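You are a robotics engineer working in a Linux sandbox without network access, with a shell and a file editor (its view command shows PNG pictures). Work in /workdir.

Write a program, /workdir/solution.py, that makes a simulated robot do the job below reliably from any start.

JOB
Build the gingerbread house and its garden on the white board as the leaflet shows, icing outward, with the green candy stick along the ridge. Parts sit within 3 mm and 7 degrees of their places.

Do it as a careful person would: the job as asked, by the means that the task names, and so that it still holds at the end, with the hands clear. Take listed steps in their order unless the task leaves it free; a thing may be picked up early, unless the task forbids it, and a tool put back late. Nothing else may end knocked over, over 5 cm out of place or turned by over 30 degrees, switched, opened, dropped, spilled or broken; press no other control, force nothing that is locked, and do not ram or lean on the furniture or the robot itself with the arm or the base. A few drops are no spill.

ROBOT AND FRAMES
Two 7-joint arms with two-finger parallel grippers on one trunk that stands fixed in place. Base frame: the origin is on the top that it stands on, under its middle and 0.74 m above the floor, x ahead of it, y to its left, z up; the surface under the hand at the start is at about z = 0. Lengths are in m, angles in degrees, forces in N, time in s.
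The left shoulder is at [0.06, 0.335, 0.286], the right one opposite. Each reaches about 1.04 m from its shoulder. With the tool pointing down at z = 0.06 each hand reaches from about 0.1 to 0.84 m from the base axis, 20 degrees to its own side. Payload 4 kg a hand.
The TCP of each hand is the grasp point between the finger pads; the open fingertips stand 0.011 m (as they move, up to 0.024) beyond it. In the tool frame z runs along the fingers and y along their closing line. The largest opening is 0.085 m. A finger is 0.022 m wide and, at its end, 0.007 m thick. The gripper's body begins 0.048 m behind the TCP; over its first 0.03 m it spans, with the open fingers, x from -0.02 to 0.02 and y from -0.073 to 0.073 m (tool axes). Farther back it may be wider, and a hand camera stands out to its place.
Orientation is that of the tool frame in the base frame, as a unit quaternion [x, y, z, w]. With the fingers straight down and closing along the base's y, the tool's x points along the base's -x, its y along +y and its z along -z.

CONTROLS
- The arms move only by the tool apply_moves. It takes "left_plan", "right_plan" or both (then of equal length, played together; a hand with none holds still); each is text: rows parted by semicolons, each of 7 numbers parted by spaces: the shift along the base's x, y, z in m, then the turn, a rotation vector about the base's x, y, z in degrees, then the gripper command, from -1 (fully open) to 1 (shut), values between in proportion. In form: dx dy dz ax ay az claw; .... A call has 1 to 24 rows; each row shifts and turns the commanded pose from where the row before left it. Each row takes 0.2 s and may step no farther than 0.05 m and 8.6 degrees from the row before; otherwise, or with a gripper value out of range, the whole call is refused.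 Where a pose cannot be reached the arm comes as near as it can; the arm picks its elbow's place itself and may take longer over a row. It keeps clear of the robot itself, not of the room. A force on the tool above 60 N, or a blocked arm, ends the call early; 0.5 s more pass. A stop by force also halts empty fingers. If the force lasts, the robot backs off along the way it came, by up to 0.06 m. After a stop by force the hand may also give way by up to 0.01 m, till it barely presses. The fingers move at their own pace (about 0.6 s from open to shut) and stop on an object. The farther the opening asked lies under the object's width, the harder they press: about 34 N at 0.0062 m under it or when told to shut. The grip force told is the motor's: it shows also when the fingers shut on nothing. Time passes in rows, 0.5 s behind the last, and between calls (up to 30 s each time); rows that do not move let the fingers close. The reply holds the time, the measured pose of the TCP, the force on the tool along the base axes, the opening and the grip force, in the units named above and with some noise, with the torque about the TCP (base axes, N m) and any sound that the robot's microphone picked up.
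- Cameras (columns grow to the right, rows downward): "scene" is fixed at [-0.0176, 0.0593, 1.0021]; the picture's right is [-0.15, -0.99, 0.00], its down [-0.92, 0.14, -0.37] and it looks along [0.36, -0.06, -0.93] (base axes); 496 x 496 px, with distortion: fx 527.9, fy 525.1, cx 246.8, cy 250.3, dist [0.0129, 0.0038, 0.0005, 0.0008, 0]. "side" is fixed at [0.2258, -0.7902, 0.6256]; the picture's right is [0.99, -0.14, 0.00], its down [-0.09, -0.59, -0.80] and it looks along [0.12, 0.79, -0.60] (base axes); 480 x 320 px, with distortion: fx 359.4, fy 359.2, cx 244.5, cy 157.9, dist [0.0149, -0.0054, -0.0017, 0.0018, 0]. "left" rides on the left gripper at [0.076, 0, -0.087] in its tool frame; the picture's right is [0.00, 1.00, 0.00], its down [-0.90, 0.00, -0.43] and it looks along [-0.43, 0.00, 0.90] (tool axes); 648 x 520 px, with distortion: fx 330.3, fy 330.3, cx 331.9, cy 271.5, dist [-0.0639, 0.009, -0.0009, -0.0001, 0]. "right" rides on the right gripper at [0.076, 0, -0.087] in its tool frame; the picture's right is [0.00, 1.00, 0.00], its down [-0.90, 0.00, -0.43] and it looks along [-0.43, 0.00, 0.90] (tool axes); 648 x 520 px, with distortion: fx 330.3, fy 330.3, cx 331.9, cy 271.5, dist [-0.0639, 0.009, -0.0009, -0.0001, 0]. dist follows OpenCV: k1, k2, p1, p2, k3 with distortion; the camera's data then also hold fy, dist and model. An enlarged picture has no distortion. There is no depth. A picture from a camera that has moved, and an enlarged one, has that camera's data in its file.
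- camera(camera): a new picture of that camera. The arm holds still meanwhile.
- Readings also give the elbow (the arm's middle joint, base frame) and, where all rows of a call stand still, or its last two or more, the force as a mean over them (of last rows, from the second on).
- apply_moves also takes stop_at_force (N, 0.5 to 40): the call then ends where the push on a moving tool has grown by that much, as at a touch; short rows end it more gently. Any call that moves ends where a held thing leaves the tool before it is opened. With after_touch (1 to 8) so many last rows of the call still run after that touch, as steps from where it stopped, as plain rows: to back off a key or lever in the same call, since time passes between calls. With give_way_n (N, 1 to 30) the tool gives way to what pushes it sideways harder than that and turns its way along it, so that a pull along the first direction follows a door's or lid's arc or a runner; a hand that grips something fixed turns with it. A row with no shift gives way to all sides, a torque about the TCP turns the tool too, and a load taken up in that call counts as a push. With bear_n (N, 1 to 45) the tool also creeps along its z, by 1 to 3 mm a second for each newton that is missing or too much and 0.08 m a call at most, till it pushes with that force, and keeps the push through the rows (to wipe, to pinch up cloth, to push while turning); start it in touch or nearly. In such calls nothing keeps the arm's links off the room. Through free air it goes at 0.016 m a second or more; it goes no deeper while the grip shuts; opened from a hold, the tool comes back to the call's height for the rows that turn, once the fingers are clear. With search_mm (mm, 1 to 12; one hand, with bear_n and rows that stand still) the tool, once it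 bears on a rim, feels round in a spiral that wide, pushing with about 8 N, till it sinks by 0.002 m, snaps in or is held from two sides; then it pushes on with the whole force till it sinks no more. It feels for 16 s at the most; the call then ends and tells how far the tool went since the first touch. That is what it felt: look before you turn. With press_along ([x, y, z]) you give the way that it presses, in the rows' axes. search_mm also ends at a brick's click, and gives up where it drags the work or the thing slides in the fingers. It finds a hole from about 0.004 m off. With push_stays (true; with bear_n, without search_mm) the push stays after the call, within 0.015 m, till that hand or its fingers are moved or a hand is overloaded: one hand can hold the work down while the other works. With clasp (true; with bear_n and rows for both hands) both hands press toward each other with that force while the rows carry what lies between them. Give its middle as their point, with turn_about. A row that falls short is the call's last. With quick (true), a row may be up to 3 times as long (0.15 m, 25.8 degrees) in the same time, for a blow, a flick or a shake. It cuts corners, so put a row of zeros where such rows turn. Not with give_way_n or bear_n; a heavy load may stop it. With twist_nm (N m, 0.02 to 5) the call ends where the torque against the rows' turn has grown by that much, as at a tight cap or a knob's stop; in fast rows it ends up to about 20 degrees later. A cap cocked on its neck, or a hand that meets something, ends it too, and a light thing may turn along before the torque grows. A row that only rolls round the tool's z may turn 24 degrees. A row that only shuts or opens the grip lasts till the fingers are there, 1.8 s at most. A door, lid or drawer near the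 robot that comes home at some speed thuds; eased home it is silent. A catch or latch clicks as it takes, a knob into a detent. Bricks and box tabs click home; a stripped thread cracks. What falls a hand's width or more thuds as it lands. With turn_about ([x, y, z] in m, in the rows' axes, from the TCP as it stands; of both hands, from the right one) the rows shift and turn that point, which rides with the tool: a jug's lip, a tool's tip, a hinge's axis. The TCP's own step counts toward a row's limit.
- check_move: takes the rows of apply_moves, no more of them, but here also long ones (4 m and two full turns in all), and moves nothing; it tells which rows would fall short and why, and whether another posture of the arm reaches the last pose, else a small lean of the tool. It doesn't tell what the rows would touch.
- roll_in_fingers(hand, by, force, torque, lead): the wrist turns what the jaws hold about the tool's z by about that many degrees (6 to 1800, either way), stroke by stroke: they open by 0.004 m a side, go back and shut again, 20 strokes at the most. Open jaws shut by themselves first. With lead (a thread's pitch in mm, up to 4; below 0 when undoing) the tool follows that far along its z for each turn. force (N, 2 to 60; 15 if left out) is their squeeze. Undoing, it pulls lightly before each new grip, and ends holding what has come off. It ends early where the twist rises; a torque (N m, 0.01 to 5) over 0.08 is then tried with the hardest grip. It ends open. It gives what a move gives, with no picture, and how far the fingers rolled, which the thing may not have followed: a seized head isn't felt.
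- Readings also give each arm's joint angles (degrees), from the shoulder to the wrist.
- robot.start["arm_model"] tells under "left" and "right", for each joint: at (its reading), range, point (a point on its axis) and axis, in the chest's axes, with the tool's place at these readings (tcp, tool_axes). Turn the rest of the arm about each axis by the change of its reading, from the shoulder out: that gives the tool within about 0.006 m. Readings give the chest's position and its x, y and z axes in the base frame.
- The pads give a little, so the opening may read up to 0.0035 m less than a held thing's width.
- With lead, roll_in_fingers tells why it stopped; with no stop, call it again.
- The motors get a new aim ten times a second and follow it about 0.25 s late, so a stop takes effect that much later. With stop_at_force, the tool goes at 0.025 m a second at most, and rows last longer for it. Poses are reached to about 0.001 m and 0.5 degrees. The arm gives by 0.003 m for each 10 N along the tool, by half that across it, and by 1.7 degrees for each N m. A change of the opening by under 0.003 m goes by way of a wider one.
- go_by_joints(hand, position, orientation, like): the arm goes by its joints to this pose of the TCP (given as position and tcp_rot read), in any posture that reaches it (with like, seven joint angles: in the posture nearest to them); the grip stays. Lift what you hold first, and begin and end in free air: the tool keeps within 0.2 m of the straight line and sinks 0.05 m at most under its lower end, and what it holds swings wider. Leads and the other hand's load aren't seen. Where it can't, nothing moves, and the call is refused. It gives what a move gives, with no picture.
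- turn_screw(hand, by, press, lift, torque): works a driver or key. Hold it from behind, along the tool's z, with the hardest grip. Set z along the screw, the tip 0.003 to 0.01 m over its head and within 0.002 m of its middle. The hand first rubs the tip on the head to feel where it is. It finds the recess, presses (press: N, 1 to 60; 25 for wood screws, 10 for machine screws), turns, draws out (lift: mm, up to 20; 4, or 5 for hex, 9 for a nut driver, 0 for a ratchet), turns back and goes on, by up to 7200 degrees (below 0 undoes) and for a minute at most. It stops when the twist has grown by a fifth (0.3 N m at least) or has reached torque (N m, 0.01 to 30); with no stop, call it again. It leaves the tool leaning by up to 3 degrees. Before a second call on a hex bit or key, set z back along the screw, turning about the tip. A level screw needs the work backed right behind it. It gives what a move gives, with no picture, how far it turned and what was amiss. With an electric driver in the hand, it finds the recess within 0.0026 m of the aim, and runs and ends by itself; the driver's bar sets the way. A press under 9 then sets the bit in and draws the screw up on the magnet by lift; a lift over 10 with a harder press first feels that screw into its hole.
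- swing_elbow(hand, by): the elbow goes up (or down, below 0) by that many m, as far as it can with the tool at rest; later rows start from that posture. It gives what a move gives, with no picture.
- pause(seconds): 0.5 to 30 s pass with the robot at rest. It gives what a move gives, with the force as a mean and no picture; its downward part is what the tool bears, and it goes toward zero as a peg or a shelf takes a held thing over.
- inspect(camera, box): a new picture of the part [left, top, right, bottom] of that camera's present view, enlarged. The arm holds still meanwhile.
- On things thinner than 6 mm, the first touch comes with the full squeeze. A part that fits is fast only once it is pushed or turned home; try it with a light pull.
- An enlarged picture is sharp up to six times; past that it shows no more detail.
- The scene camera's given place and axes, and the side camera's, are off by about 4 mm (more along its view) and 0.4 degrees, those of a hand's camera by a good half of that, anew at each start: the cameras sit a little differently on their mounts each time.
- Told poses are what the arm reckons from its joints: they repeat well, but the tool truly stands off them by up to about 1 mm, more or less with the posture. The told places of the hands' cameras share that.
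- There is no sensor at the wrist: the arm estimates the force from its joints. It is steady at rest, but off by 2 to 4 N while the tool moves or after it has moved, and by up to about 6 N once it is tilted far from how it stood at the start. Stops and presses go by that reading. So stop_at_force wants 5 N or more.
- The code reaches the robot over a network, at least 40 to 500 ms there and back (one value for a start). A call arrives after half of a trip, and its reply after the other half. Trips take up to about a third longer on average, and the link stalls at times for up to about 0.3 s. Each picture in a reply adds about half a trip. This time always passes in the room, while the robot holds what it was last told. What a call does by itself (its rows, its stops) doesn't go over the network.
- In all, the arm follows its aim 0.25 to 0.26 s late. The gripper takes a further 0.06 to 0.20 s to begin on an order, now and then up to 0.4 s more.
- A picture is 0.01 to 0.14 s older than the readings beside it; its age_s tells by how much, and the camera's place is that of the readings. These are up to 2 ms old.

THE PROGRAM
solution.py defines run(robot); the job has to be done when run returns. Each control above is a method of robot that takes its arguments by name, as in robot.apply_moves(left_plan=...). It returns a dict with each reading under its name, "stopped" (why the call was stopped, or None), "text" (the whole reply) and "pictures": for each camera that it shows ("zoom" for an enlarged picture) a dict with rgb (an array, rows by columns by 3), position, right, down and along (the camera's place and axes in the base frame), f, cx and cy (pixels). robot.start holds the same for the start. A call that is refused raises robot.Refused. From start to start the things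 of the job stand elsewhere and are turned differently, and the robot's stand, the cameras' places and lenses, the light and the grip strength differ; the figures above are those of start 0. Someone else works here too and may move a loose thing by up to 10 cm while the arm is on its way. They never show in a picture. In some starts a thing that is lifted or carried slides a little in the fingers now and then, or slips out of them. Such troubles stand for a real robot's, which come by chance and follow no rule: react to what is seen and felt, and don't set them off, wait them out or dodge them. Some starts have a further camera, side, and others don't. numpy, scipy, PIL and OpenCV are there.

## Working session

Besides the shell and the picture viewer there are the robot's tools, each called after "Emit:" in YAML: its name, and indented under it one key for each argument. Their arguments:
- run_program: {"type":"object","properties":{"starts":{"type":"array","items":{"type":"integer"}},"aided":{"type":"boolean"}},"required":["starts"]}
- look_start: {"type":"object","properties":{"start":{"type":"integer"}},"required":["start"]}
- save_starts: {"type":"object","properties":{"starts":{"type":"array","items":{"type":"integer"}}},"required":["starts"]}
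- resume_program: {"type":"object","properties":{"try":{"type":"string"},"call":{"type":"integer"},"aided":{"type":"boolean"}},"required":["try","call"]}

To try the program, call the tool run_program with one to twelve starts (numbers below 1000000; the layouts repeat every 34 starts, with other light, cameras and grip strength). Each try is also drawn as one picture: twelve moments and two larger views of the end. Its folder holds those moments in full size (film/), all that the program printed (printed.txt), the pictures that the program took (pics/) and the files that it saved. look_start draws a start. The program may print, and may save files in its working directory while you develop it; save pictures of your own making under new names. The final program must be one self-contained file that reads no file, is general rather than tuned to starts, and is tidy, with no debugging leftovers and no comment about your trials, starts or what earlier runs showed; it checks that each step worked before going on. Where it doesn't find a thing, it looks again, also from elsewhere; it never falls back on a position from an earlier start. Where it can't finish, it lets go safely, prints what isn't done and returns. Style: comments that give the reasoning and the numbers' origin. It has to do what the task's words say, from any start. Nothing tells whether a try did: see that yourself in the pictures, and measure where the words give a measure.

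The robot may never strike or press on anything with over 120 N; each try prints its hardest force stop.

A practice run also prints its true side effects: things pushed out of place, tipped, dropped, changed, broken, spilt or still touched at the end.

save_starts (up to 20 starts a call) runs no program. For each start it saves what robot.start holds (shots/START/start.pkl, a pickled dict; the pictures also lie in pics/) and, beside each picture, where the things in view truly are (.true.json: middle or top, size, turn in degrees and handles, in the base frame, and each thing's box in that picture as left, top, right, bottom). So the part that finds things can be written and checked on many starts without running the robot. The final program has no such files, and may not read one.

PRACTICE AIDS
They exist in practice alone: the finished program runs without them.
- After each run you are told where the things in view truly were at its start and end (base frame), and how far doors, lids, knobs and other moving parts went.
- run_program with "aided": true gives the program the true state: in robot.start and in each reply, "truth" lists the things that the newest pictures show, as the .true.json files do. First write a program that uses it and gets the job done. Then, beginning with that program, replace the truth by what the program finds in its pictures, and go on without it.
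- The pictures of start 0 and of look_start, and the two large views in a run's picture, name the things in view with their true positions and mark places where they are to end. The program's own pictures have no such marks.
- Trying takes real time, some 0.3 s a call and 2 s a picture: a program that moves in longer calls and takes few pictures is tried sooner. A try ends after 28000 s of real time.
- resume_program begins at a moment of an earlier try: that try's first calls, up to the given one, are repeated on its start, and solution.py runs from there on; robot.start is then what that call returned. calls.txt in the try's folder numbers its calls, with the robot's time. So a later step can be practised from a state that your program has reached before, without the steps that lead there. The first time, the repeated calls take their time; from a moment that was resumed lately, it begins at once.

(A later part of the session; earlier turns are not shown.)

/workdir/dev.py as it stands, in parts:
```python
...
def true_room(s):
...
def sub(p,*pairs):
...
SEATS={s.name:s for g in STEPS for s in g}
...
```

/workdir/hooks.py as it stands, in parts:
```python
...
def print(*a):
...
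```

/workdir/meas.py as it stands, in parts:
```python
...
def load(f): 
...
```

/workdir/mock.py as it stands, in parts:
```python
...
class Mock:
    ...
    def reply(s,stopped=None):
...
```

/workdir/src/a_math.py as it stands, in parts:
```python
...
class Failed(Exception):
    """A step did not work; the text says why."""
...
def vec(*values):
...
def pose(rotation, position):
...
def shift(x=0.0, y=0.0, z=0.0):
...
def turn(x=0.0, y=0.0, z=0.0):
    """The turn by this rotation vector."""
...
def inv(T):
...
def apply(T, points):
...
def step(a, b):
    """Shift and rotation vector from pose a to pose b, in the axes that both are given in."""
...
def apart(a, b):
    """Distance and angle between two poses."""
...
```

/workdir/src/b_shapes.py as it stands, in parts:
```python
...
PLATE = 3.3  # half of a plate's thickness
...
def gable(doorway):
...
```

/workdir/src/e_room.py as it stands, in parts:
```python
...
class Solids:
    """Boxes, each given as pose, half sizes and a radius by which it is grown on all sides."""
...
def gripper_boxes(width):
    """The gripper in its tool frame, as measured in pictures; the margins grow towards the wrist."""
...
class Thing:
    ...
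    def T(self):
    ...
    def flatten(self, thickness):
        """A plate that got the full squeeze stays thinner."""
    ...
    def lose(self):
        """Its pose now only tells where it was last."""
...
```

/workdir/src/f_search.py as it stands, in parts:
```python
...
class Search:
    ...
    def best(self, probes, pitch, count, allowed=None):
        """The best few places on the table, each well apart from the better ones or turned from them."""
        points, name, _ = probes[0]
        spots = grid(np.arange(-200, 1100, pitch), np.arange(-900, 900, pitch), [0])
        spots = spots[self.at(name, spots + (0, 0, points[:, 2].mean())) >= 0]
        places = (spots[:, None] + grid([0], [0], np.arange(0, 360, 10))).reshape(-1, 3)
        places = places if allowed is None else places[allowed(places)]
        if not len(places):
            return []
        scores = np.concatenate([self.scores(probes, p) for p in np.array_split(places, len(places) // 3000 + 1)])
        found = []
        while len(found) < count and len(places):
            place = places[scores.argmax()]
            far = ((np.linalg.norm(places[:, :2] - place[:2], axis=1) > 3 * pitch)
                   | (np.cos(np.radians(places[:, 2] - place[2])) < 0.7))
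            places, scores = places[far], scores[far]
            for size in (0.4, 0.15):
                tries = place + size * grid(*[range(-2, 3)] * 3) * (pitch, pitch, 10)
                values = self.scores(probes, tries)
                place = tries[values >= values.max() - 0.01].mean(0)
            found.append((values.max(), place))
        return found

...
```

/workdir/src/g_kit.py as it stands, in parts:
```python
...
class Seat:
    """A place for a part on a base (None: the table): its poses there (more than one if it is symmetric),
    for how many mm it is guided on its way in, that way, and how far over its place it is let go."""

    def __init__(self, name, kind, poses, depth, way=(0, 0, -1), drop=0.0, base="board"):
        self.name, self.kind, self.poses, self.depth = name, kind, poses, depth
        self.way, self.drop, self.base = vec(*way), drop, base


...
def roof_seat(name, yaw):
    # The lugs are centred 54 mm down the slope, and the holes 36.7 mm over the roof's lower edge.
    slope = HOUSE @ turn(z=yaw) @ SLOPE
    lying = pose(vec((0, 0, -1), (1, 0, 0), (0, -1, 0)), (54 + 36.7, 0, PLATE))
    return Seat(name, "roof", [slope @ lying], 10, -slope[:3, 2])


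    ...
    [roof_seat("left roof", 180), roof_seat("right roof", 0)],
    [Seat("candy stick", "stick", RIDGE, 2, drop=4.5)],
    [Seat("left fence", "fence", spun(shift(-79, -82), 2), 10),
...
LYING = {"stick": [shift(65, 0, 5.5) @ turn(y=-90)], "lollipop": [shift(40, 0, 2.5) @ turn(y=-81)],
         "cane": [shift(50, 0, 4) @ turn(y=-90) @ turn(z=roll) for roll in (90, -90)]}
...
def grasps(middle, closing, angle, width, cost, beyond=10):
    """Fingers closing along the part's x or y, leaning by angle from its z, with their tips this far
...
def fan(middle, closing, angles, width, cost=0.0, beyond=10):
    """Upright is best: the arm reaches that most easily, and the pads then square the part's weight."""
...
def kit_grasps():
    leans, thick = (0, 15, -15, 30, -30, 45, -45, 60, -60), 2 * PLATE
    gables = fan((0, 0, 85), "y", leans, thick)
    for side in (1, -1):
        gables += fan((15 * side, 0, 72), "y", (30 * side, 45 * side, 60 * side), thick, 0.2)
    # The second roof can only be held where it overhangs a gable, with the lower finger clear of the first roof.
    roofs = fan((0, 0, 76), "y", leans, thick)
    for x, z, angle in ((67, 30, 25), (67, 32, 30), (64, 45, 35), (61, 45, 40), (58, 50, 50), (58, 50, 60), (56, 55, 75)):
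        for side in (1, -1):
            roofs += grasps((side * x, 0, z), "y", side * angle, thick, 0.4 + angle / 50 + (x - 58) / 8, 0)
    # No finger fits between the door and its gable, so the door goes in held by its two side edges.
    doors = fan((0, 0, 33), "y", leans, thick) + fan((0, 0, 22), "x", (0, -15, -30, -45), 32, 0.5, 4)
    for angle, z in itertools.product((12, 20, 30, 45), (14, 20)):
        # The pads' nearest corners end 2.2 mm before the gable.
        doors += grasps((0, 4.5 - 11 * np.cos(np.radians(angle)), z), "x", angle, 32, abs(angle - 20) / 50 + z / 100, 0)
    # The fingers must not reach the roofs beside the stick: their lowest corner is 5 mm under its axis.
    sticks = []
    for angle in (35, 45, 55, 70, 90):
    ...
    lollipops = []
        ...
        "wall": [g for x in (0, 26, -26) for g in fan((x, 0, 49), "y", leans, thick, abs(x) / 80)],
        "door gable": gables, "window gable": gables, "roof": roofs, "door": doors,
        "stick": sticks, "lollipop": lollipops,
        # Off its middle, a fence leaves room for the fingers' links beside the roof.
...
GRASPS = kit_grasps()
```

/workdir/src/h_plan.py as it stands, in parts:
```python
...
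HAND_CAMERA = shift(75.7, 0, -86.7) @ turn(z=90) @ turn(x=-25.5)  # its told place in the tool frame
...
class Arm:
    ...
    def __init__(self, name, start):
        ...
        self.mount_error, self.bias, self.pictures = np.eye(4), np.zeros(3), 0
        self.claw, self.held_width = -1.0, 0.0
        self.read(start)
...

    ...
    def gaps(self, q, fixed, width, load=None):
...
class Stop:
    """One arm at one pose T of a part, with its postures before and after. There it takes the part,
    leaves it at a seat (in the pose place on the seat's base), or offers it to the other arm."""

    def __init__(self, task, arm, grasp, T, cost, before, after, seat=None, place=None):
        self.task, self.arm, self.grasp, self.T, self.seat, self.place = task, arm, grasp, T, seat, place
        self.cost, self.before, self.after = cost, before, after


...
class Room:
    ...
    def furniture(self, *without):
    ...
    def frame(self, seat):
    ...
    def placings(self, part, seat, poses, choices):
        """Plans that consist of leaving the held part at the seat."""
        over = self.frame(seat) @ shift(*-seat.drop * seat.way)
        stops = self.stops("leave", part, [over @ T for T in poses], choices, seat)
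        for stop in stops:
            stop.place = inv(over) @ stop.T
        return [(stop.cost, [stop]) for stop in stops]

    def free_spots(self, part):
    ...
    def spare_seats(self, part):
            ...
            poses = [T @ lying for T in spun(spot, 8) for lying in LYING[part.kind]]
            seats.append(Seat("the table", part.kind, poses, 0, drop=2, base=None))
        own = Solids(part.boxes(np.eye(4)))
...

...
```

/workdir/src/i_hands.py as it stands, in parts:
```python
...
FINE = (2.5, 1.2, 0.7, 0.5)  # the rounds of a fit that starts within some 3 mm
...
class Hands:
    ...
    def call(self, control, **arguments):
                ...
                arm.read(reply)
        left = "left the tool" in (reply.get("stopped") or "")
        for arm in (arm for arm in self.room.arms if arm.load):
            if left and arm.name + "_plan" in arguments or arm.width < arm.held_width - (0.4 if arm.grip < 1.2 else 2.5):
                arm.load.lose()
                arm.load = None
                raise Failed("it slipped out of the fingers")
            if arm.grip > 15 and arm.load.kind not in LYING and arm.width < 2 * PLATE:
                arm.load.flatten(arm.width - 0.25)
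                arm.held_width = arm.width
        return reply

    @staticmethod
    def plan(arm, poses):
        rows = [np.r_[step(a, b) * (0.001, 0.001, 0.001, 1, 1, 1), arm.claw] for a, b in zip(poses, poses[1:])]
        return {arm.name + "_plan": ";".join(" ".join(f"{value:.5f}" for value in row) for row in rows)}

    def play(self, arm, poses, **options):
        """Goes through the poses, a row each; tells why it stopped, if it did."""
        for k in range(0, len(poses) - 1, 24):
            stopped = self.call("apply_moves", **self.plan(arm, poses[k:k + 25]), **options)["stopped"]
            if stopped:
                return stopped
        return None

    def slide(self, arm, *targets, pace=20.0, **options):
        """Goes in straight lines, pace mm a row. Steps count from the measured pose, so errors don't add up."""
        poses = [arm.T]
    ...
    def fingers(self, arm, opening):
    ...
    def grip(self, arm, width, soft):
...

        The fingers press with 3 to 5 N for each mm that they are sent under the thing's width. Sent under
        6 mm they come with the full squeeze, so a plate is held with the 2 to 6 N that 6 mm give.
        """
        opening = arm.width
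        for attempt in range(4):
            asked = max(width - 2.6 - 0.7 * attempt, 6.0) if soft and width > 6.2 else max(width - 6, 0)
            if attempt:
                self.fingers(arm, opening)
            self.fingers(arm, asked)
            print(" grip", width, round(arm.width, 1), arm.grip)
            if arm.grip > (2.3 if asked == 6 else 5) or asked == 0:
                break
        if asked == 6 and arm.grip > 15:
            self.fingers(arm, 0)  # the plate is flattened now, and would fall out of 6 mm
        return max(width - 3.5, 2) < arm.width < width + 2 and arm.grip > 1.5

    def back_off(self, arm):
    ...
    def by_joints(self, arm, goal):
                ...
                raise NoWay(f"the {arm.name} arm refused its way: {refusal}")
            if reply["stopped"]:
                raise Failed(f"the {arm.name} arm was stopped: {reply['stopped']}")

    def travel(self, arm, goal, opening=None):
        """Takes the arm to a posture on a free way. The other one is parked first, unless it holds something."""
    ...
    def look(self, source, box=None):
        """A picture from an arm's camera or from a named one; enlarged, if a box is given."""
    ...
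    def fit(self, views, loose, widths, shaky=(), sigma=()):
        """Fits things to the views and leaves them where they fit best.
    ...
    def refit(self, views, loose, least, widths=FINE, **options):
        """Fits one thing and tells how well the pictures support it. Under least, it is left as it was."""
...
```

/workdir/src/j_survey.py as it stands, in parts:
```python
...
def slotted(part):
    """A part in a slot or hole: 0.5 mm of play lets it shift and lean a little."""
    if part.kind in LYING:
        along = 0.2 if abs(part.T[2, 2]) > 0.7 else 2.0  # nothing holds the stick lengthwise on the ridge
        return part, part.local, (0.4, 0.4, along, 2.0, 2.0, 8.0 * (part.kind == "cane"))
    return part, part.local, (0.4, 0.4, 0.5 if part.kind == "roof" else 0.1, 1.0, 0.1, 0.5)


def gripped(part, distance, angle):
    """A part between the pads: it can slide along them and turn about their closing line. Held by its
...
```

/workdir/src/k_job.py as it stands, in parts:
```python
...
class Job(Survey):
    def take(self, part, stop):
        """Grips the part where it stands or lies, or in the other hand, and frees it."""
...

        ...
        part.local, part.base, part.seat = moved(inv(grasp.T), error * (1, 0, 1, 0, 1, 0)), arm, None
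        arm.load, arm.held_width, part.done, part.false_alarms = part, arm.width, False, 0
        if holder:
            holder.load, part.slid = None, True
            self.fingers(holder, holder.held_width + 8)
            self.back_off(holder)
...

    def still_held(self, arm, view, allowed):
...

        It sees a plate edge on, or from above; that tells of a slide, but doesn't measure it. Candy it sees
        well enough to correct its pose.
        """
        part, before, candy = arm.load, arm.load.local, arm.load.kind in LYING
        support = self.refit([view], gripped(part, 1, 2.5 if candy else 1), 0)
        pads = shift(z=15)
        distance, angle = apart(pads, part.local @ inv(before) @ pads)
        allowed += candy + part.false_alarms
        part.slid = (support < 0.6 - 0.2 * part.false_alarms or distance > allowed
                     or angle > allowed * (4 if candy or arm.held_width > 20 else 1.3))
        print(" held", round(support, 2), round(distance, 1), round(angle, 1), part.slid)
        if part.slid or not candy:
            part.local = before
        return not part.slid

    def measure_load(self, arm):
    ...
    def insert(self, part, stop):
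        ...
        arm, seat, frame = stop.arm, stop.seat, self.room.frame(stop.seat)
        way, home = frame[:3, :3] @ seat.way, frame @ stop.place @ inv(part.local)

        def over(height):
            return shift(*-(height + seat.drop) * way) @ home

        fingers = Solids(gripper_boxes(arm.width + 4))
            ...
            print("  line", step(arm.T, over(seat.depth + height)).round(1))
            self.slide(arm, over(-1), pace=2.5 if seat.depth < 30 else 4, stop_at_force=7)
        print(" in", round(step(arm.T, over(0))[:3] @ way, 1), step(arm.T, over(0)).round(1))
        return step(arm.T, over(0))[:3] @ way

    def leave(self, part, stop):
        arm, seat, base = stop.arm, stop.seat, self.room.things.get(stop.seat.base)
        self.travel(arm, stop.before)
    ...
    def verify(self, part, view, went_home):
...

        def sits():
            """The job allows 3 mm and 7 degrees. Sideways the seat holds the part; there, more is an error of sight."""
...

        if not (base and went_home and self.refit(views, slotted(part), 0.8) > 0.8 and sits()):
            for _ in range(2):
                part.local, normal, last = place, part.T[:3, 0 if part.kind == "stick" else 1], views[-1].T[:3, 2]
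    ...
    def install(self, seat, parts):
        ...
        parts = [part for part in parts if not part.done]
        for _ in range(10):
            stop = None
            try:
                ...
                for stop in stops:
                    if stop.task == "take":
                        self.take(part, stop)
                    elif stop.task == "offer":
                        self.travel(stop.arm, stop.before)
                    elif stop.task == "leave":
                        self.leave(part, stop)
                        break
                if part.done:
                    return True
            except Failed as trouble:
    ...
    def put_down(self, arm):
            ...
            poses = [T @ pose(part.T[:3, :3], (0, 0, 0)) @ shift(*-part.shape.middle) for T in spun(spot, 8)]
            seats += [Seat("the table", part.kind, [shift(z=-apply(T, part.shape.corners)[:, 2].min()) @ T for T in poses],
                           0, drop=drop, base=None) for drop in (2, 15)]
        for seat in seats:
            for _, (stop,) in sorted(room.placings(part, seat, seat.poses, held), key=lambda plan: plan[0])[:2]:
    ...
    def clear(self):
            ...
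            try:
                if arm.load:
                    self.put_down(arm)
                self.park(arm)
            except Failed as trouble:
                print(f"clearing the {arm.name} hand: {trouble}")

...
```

```bash
cd /workdir; mkdir -p bak/src_5; cp src/*.py bak/src_5/; export OMP_NUM_THREADS=1; cat > /tmp/e1.py <<'E'
from dev import *
sub('g_kit.py',
('''    for how many mm it is guided on its way in, that way, and how far over its place it is let go."""

    def __init__(self, name, kind, poses, depth, way=(0, 0, -1), drop=0.0, base="board"):
        self.name, self.kind, self.poses, self.depth = name, kind, poses, depth
        self.way, self.drop, self.base = vec(*way), drop, base
''','''    for how many mm it is guided on its way in, and that way. releases tell how far off its place it may
    be let go, to settle by its own weight; the first is the best."""

    def __init__(self, name, kind, poses, depth, way=(0, 0, -1), releases=(np.eye(4),), base="board"):
        self.name, self.kind, self.poses, self.depth = name, kind, poses, depth
        self.way, self.releases, self.base = vec(*way), releases, base
'''),
('''    return Seat(name, "roof", [slope @ lying], 10, -slope[:3, 2])
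''','''    # Once the other roof is on, the lower finger has to stay above that one. The roof is then let go resting on
    # the gables' eaves, 79.2 mm down the slope, with its upper edge raised and the lugs half way in its holes.
    raised = slope @ shift(79.2 - 0.6) @ turn(y=11.5) @ shift(-79.2) @ inv(slope)
    return Seat(name, "roof", [slope @ lying], 10, -slope[:3, 2], (np.eye(4), raised))
'''),
('RIDGE, 2, drop=4.5)','RIDGE, 2, releases=[shift(z=4.5)])'),
('''    # The second roof can only be held where it overhangs a gable, with the lower finger clear of the first roof.
    roofs = fan((0, 0, 76), "y", leans, thick)
    for x, z, angle in ((67, 30, 25), (67, 32, 30), (64, 45, 35), (61, 45, 40), (58, 50, 50), (58, 50, 60), (56, 55, 75)):
        for side in (1, -1):
            roofs += grasps((side * x, 0, z), "y", side * angle, thick, 0.4 + angle / 50 + (x - 58) / 8, 0)
''',''),
('''    for angle, z in itertools.product((12, 20, 30, 45), (14, 20)):
        # The pads' nearest corners end 2.2 mm before the gable.
        doors += grasps((0, 4.5 - 11 * np.cos(np.radians(angle)), z), "x", angle, 32, abs(angle - 20) / 50 + z / 100, 0)
''','''    for angle, z in ((15, 7), (17, 7), (22, 8), (30, 10)):
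        # The pads' nearest corners end 2.2 mm before the gable, which hides the door from a camera on its side.
        over, before = grasps((0, 4.5 - 11 * np.cos(np.radians(angle)), z), "x", angle, 32, angle / 50, 0)[::-1]
        over.cost += 0.4
        doors += [before, over]
'''),
('"roof": roofs, "door": doors,','"door": doors,\n        "roof": fan((0, 0, 76), "y", leans, thick),'),
)
sub('h_plan.py',
('''        over = self.frame(seat) @ shift(*-seat.drop * seat.way)
        stops = self.stops("leave", part, [over @ T for T in poses], choices, seat)
        for stop in stops:
            stop.place = inv(over) @ stop.T
        return [(stop.cost, [stop]) for stop in stops]
''','''        found = []
        for k, release in enumerate(seat.releases):
            over = self.frame(seat) @ release
            for stop in self.stops("leave", part, [over @ T for T in poses], choices, seat):
                stop.release, stop.place = release, inv(over) @ stop.T
                found.append((stop.cost + k, [stop]))
        return found
'''),
('''leaves it at a seat (in the pose place on the seat's base), or offers it to the other arm."""

    def __init__(self, task, arm, grasp, T, cost, before, after, seat=None, place=None):
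        self.task, self.arm, self.grasp, self.T, self.seat, self.place = task, arm, grasp, T, seat, place
''','''offers it to the other arm, or leaves it at a seat: in the pose place on the seat's base, by this release."""

    def __init__(self, task, arm, grasp, T, cost, before, after, seat=None):
        self.task, self.arm, self.grasp, self.T, self.seat = task, arm, grasp, T, seat
        self.place = self.release = None
'''),
('poses, 0, drop=2, base=None))','poses, 0, releases=[shift(z=2)], base=None))'),
('self.claw, self.held_width = -1.0, 0.0','self.claw, self.held_width, self.held_grip = -1.0, 0.0, 0.0'),
)
sub('k_job.py',
('''            seats += [Seat("the table", part.kind, [shift(z=-apply(T, part.shape.corners)[:, 2].min()) @ T for T in poses],
                           0, drop=drop, base=None) for drop in (2, 15)]
''','''            seats.append(Seat("the table", part.kind, [shift(z=-apply(T, part.shape.corners)[:, 2].min()) @ T for T in poses],
                              0, releases=[shift(z=2), shift(z=15)], base=None))
'''))
E
PYTHONPATH=. python /tmp/e1.py; cat > t41.py <<'E'
from dev import *
for g in GRASPS['door'][-8:]: print(g.cost, 'camera y',(g.T@HAND_CAMERA)[1,3].round(), (g.T@shift(z=-86.7))[1,3].round())
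room=true_room(0); B=room.things['board']
for n in ('left wall','right wall','window gable','door gable','left roof'):
    s=SEATS[n]; p=[p for p in room.parts if p.kind==s.kind and not p.done][0]; p.local,p.base,p.done=s.poses[0],B,True
roof=[p for p in room.parts if p.kind=='roof' and not p.done][0]
fixed=Solids(room.furniture(roof)); seat=SEATS['right roof']; T=B.T@seat.releases[1]@seat.poses[0]
print(step(seat.poses[0]@shift(0,3.3,90),seat.releases[1]@seat.poses[0]@shift(0,3.3,90)))
for g in GRASPS['roof']:
    print(g.T[:3,2].round(2),[round(min(s.gaps(T@g.T@shift(z=-d)@s.T,fixed,9.)[0] for d in (0,6,15,30,60)),1) for w in (6.6,10,12.6) for s in [Solids(gripper_boxes(w))]])
E
python t41.py
```

```text
0.34 camera y -126.0 -60.0
0.34 camera y 5.0 -60.0
0.4 camera y -126.0 -60.0
0.4 camera y 5.0 -60.0
0.64 camera y -135.0 -81.0
0.64 camera y -28.0 -81.0
0.7 camera y -135.0 -81.0
0.7 camera y -28.0 -81.0Traceback (most recent call last):
  File "/tmp/e1.py", line 1, in <module>
    from dev import *
  File "/workdir/dev.py", line 2, in <module>
    for _f in sorted(glob.glob('/workdir/src/*.py')): exec(compile(open(_f).read(),_f,'exec'))
                                                      ~~~~^^^^^^^^^^^^^^^^^^^^^^^^^^^^^^^^^^^^
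  File "/workdir/src/a_math.py", line 3, in <module>
    import cv2
ModuleNotFoundError: No module named 'cv2'
Traceback (most recent call last):
  File "/workdir/t41.py", line 7, in <module>
    fixed=Solids(room.furniture(roof)); seat=SEATS['right roof']; T=B.T@seat.releases[1]@seat.poses[0]
                                                                        ^^^^^^^^^^^^^
AttributeError: 'Seat' object has no attribute 'releases'
```

```bash
cd /workdir; export OMP_NUM_THREADS=1; sed -i 's/over, before = grasps(\(.*\))\[::-1\]/before, over = grasps(\1)/' /tmp/e1.py; cp /tmp/e1.py e1.py; python e1.py; python t41.py
```

```text
0.3 camera y -108.0 -35.0
0.7 camera y 38.0 -35.0
0.34 camera y -111.0 -38.0
0.74 camera y 34.0 -38.0
0.44 camera y -117.0 -47.0
0.8400000000000001 camera y 23.0 -47.0
0.6 camera y -126.0 -60.0
1.0 camera y 5.0 -60.0
[11.76  0.   10.38  0.   11.5   0.  ]
[ 0.  0. -1.] [np.float64(3.1), np.float64(1.4), np.float64(0.1)]
[ 0.  0. -1.] [np.float64(3.1), np.float64(1.4), np.float64(0.1)]
[-0.26  0.   -0.97] [np.float64(3.1), np.float64(1.4), np.float64(0.1)]
[-0.26  0.   -0.97] [np.float64(3.1), np.float64(1.4), np.float64(0.1)]
[ 0.26  0.   -0.97] [np.float64(3.1), np.float64(1.4), np.float64(0.1)]
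[ 0.26  0.   -0.97] [np.float64(3.1), np.float64(1.4), np.float64(0.1)]
[-0.5   0.   -0.87] [np.float64(1.5), np.float64(-0.3), np.float64(-1.6)]
[-0.5   0.   -0.87] [np.float64(1.5), np.float64(-0.3), np.float64(-1.6)]
[ 0.5   0.   -0.87] [np.float64(1.5), np.float64(-0.3), np.float64(-1.6)]
[ 0.5   0.   -0.87] [np.float64(1.5), np.float64(-0.3), np.float64(-1.6)]
[-0.71  0.   -0.71] [np.float64(-4.6), np.float64(-4.7), np.float64(-4.7)]
[-0.71  0.   -0.71] [np.float64(-4.6), np.float64(-4.7), np.float64(-4.7)]
[ 0.71  0.   -0.71] [np.float64(-4.6), np.float64(-4.7), np.float64(-4.7)]
[ 0.71  0.   -0.71] [np.float64(-4.6), np.float64(-4.7), np.float64(-4.7)]
[-0.87  0.   -0.5 ] [np.float64(-11.8), np.float64(-11.9), np.float64(-11.9)]
[-0.87  0.   -0.5 ] [np.float64(-11.8), np.float64(-11.9), np.float64(-11.9)]
[ 0.87  0.   -0.5 ] [np.float64(-49.9), np.float64(-49.9), np.float64(-49.9)]
[ 0.87  0.   -0.5 ] [np.float64(-49.9), np.float64(-49.9), np.float64(-49.9)]
```

```bash
cd /workdir; export OMP_NUM_THREADS=1; cat > e1.py <<'E'
from dev import *
sub('g_kit.py',('turn(y=11.5)','turn(y=12.5)'),('"roof": fan((0, 0, 76), "y", leans, thick),','"roof": fan((0, 0, 76), "y", leans + (24, -24), thick),'))
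sub('i_hands.py',
('''        left = "left the tool" in (reply.get("stopped") or "")
        for arm in (arm for arm in self.room.arms if arm.load):
            if left and arm.name + "_plan" in arguments or arm.width < arm.held_width - (0.4 if arm.grip < 1.2 else 2.5):
                arm.load.lose()
                arm.load = None
                raise Failed("it slipped out of the fingers")
            if arm.grip > 15 and arm.load.kind not in LYING and arm.width < 2 * PLATE:
                arm.load.flatten(arm.width - 0.25)
                arm.held_width = arm.width
        return reply
''','''        return reply

    def watch(self, arm, alarmed):
        """Makes sure after a move that the arm still has its load. A light grip can read as none, so the camera decides."""
        part, before = arm.load, arm.load.local
        if arm.grip > 15 and part.kind not in LYING and 2 < arm.width < 2 * PLATE:
            part.flatten(arm.width - 0.25)
            arm.held_width = arm.width
        gone = arm.width < arm.held_width - 2.5
        if not gone and arm.grip < min(1.2, arm.held_grip / 2) + 0.8 * alarmed:
            gone = self.refit([self.look(arm)], gripped(part, 3, 3), 0) < 0.6
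            part.local, arm.held_grip = before, 0.0
        if gone:
            part.lose()
            arm.load = None
            raise Failed("it slipped out of the fingers")
'''),
('''        for k in range(0, len(poses) - 1, 24):
            stopped = self.call("apply_moves", **self.plan(arm, poses[k:k + 25]), **options)["stopped"]
            if stopped:
                return stopped
        return None
''','''        while len(poses) > 1:
            stopped = self.call("apply_moves", **self.plan(arm, poses[:25]), **options)["stopped"]
            alarmed = "left the tool" in (stopped or "")
            if arm.load:
                self.watch(arm, alarmed)
            if stopped and not alarmed:
                return stopped
            nearest = 1 + np.argmin([sum(apart(arm.T, T)) for T in poses[1:25]])
            poses = [arm.T] + poses[nearest:] if alarmed else poses[24:]
        return None
'''),
('''        The fingers press with 3 to 5 N for each mm that they are sent under the thing's width. Sent under
        6 mm they come with the full squeeze, so a plate is held with the 2 to 6 N that 6 mm give.
        """
        opening = arm.width
        for attempt in range(4):
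            asked = max(width - 2.6 - 0.7 * attempt, 6.0) if soft and width > 6.2 else max(width - 6, 0)
            if attempt:
                self.fingers(arm, opening)
            self.fingers(arm, asked)
            print(" grip", width, round(arm.width, 1), arm.grip)
            if arm.grip > (2.3 if asked == 6 else 5) or asked == 0:
                break
        if asked == 6 and arm.grip > 15:
            self.fingers(arm, 0)  # the plate is flattened now, and would fall out of 6 mm
        return max(width - 3.5, 2) < arm.width < width + 2 and arm.grip > 1.5
''','''        The fingers press with about 5 N for each mm that they are sent under the thing's width, but that
        scatters by 3 N from one grip to the next. Sent under 6 mm they come with the full squeeze.
        """
        opening, gentle = arm.width, soft and width > 6.4
        for attempt in range(6):
            asked = max(width - 1.4 - 0.2 * attempt, 6.2) if gentle else max(width - 6, 0)
            if attempt:
                self.fingers(arm, opening)
            self.fingers(arm, asked)
            print(" grip", width, round(asked, 1), round(arm.width, 1), arm.grip)
            if arm.grip > 2.2 or not gentle:
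                break
        if asked == 6.2 and arm.grip > 15:
            self.fingers(arm, 0)  # the plate is flattened now, and would fall out of that opening
        return max(width - 3.5, 2) < arm.width < width + 2 and arm.grip > 1.5
'''),
('''            if reply["stopped"]:
                raise Failed(f"the {arm.name} arm was stopped: {reply['stopped']}")
''','''            if arm.load:
                self.watch(arm, bool(reply["stopped"]))
            if reply["stopped"]:
                raise Failed(f"the {arm.name} arm was stopped: {reply['stopped']}")
'''),
)
sub('j_survey.py',
('''    if part.kind in LYING:
        along = 0.2 if abs(part.T[2, 2]) > 0.7 else 2.0  # nothing holds the stick lengthwise on the ridge
        return part, part.local, (0.4, 0.4, along, 2.0, 2.0, 8.0 * (part.kind == "cane"))
''','''    if part.kind in LYING and abs(part.T[2, 2]) < 0.7:  # nothing holds the stick lengthwise on the ridge
        return part, part.local @ shift(*part.shape.middle), (0.5, 0.5, 2.0, 0.5, 0.5, 0)
    if part.kind in LYING:
        return part, part.local, (0.4, 0.4, 0.2, 2.0, 2.0, 8.0 * (part.kind == "cane"))
'''))
sub('k_job.py',
('''        arm.load, arm.held_width, part.done, part.false_alarms = part, arm.width, False, 0
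        if holder:
            holder.load, part.slid = None, True
''','''        arm.load, arm.held_width, arm.held_grip = part, arm.width, arm.grip
        part.done, part.slid, part.false_alarms = False, not seated, 0
        if holder:
            holder.load = None
'''),
('''        It sees a plate edge on, or from above; that tells of a slide, but doesn't measure it. Candy it sees
        well enough to correct its pose.
        """
        part, before, candy = arm.load, arm.load.local, arm.load.kind in LYING
        support = self.refit([view], gripped(part, 1, 2.5 if candy else 1), 0)
        pads = shift(z=15)
        distance, angle = apart(pads, part.local @ inv(before) @ pads)
        allowed += candy + part.false_alarms
        part.slid = (support < 0.6 - 0.2 * part.false_alarms or distance > allowed
                     or angle > allowed * (4 if candy or arm.held_width > 20 else 1.3))
        print(" held", round(support, 2), round(distance, 1), round(angle, 1), part.slid)
        if part.slid or not candy:
            part.local = before
        return not part.slid
''','''        It sees the part edge on, or from above; that tells of a slide, but doesn't measure it.
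        """
        part, before, candy = arm.load, arm.load.local, arm.load.kind in LYING
        support, length = self.fit([view], [gripped(part, 1, 2.5 if candy else 1)], FINE).of[part]
        pads = shift(z=15)
        distance, angle = apart(pads, part.local @ inv(before) @ pads)
        allowed += candy + part.false_alarms
        part.local = before
        part.slid = length > 20 and (support < 0.6 - 0.2 * part.false_alarms or distance > allowed
                                     or angle > allowed * (4 if candy or arm.held_width > 20 else 1.3))
        print(" held", round(support, 2), round(length), round(distance, 1), round(angle, 1), part.slid)
        return not part.slid
'''),
('''        way, home = frame[:3, :3] @ seat.way, frame @ stop.place @ inv(part.local)

        def over(height):
            return shift(*-(height + seat.drop) * way) @ home
''','''        way, home = frame[:3, :3] @ seat.way, frame @ stop.release @ stop.place @ inv(part.local)

        def over(height):
            return shift(*-height * way) @ home
'''),
('''            self.slide(arm, over(-1), pace=2.5 if seat.depth < 30 else 4, stop_at_force=7)
''','''            self.slide(arm, over(-1), pace=2.5 if seat.depth < 30 else 4, stop_at_force=7)
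            if part.kind in LYING and seat.depth > 10 and step(arm.T, over(0))[:3] @ way > 8:
                # Candy is gripped firmly enough to feel round for its hole.
                r = self.call("apply_moves", **self.plan(arm, [arm.T] * 3), bear_n=8, search_mm=4, press_along=way.tolist())
                print("  search", r["stopped"], r["text"].splitlines()[-1])
'''),
('''        if not (base and went_home and self.refit(views, slotted(part), 0.8) > 0.8 and sits()):
''','''        least = 0.8 if base is self.room.things["board"] else 0.3  # gingerbread hardly stands out from a rack's wood
        if not (base and went_home and self.refit(views, slotted(part), least) > least and sits()):
'''),
('''                    if stop.task == "take":
                        self.take(part, stop)
                    elif stop.task == "offer":
                        self.travel(stop.arm, stop.before)
                    elif stop.task == "leave":
                        self.leave(part, stop)
                        break
''','''                    if stop.task == "take":
                        self.take(part, stop)
                    elif stop.task == "offer":
                        self.travel(stop.arm, stop.before)
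                    elif stop.task == "leave":
                        self.leave(part, stop)
                    if stop.task == "leave" or part.slid:
                        break
'''),
('for _ in range(10):\n            stop = None','for _ in range(14):\n            stop = None'),
)
E
python e1.py; ./build.sh; (python t6.py $(seq 0 2 33) > o1.txt & python t6.py $(seq 1 2 33) > o2.txt; wait); cat o1.txt o2.txt | sort -n | cut -c1-260
```

```text
2253 lines
0: . . . . . . . . . . . . . . [lollipop:2.7 tLy78h,lLy78h 1s] 11s
1: . . . . . . . . . . . . . . . 11s
2: . . . . . . . . . . . . . . . 11s
3: . . . . . . . . . . . . . . . 9s
4: . . . . [door:6.6 tLx15,lLx15,tRx15,lRx15 1s] . . . . . . . . . . 36s
5: . . . . [door:4.6 tLy30,lLy30,tLx30,lLx30 1s] . . . . . . . . . [lollipop:4.7 tRy45h,lRy45h 3s] 21s
6: . . . . . . . . . . . . . . [lollipop:2.2 tRy45h,lRy45h 1s] 13s
7: . . . . . . . . . . . . [right cane:6.1 tLy30,lLy30,tRy30,lRy30,tRx15,lRx15 6s] . . 27s
8: . . . . [door:4.7 tLx0,lLx0,tLx15,lLx15 1s] . . . . . . . . . [lollipop:5.3 tLy105h,lLy105h,tRy52,lRy52 17s] 27s
9: . . . . [door:4.6 tLx15,lLx15 3s] . . . . . . . . . [lollipop:2.2 tLy45h,lLy45h 1s] 98s
10: . . . . . . . . . . . . . . [lollipop:2.3 tRy45h,lRy45h 1s] 17s
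11: . . . . [door:6.0 tLy15,lLy15,tLx15,lLx15 1s] . . . . . . . . . [lollipop:4.4 tRy55h,lRy55h 6s] 16s
12: . . . . . . . . . . . . . . . 16s
13: . . . . [door:6.2 tRy30,lRy30,tLx15,lLx15 1s] . . . . . . . . . [lollipop:3.2 tLy78h,lLy78h 1s] 13s
14: . . . . . . . . . . . . . . . 9s
15: . . . . [door:4.7 tLy0,lLy0,tLx15,lLx15 1s] . . . . . . . . . [lollipop:2.6 tRy45h,lRy45h 0s] 11s
16: . . . . . . . . . . . . . . . 23s
17: . . . . [door:5.9 tLy15,lLy15,tLx30,lLx30 1s] . . . . . . . . . . 12s
18: . . . . [door:8.0 tRx45,lRx45,tRx30,lRx30 5s] . . . . . . . . . . 19s
19: . . . . [door:4.7 tLy45,lLy45,tLx30,lLx30 1s] . . . . . . . . . [lollipop:2.9 tRy78h,lRy78h 1s] 21s
20: . . . . [door:4.6 tLx15,lLx15,tRx15,lRx15 1s] . . . . . . . . . . 16s
21: . . . . . . . . . . . . . . [lollipop:3.1 tLy75h,lLy75h 2s] 14s
22: . . . . [door:5.3 tLy30,lLy30,tRx30,lRx30 2s] . . . . . . . . . [lollipop:2.2 tRy45h,lRy45h 1s] 16s
23: . . . . . . . . . . . . . . [lollipop:3.4 tLy75h,lLy75h 3s] 12s
24: . . . . [door:5.2 tRy30,lRy30,tLx15,lLx15 1s] . . . . . . . . [right cane:5.2 tRx4,lRx4 2s] . 74s
25: . . . . [door:6.6 tLx15,lLx15,tLx30,lLx30 1s] . . . . . . . . . . 14s
26: . . . . . . . . . . . . . . [lollipop:5.2 tRy135h,lRy135h,tRy60,lRy60 4s] 18s
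27: . . . . . . . . . . . . . . [lollipop:2.8 tRy66h,lRy66h 1s] 12s
28: . . . . [door:6.0 tLy30,lLy30,tLx30,lLx30 1s] . . . . . . . . . . 78s
29: . . . . . . . . . . . . . . . 11s
30: . . . . . . . . . . . . . . . 14s
31: . . . . . . . . . . . . . . . 11s
32: . . . . . . . . . . . . . . . 11s
33: . . . . . . . . . . . . . . [lollipop:3.9 tLy75h,lLy75h 1s] 17s
```

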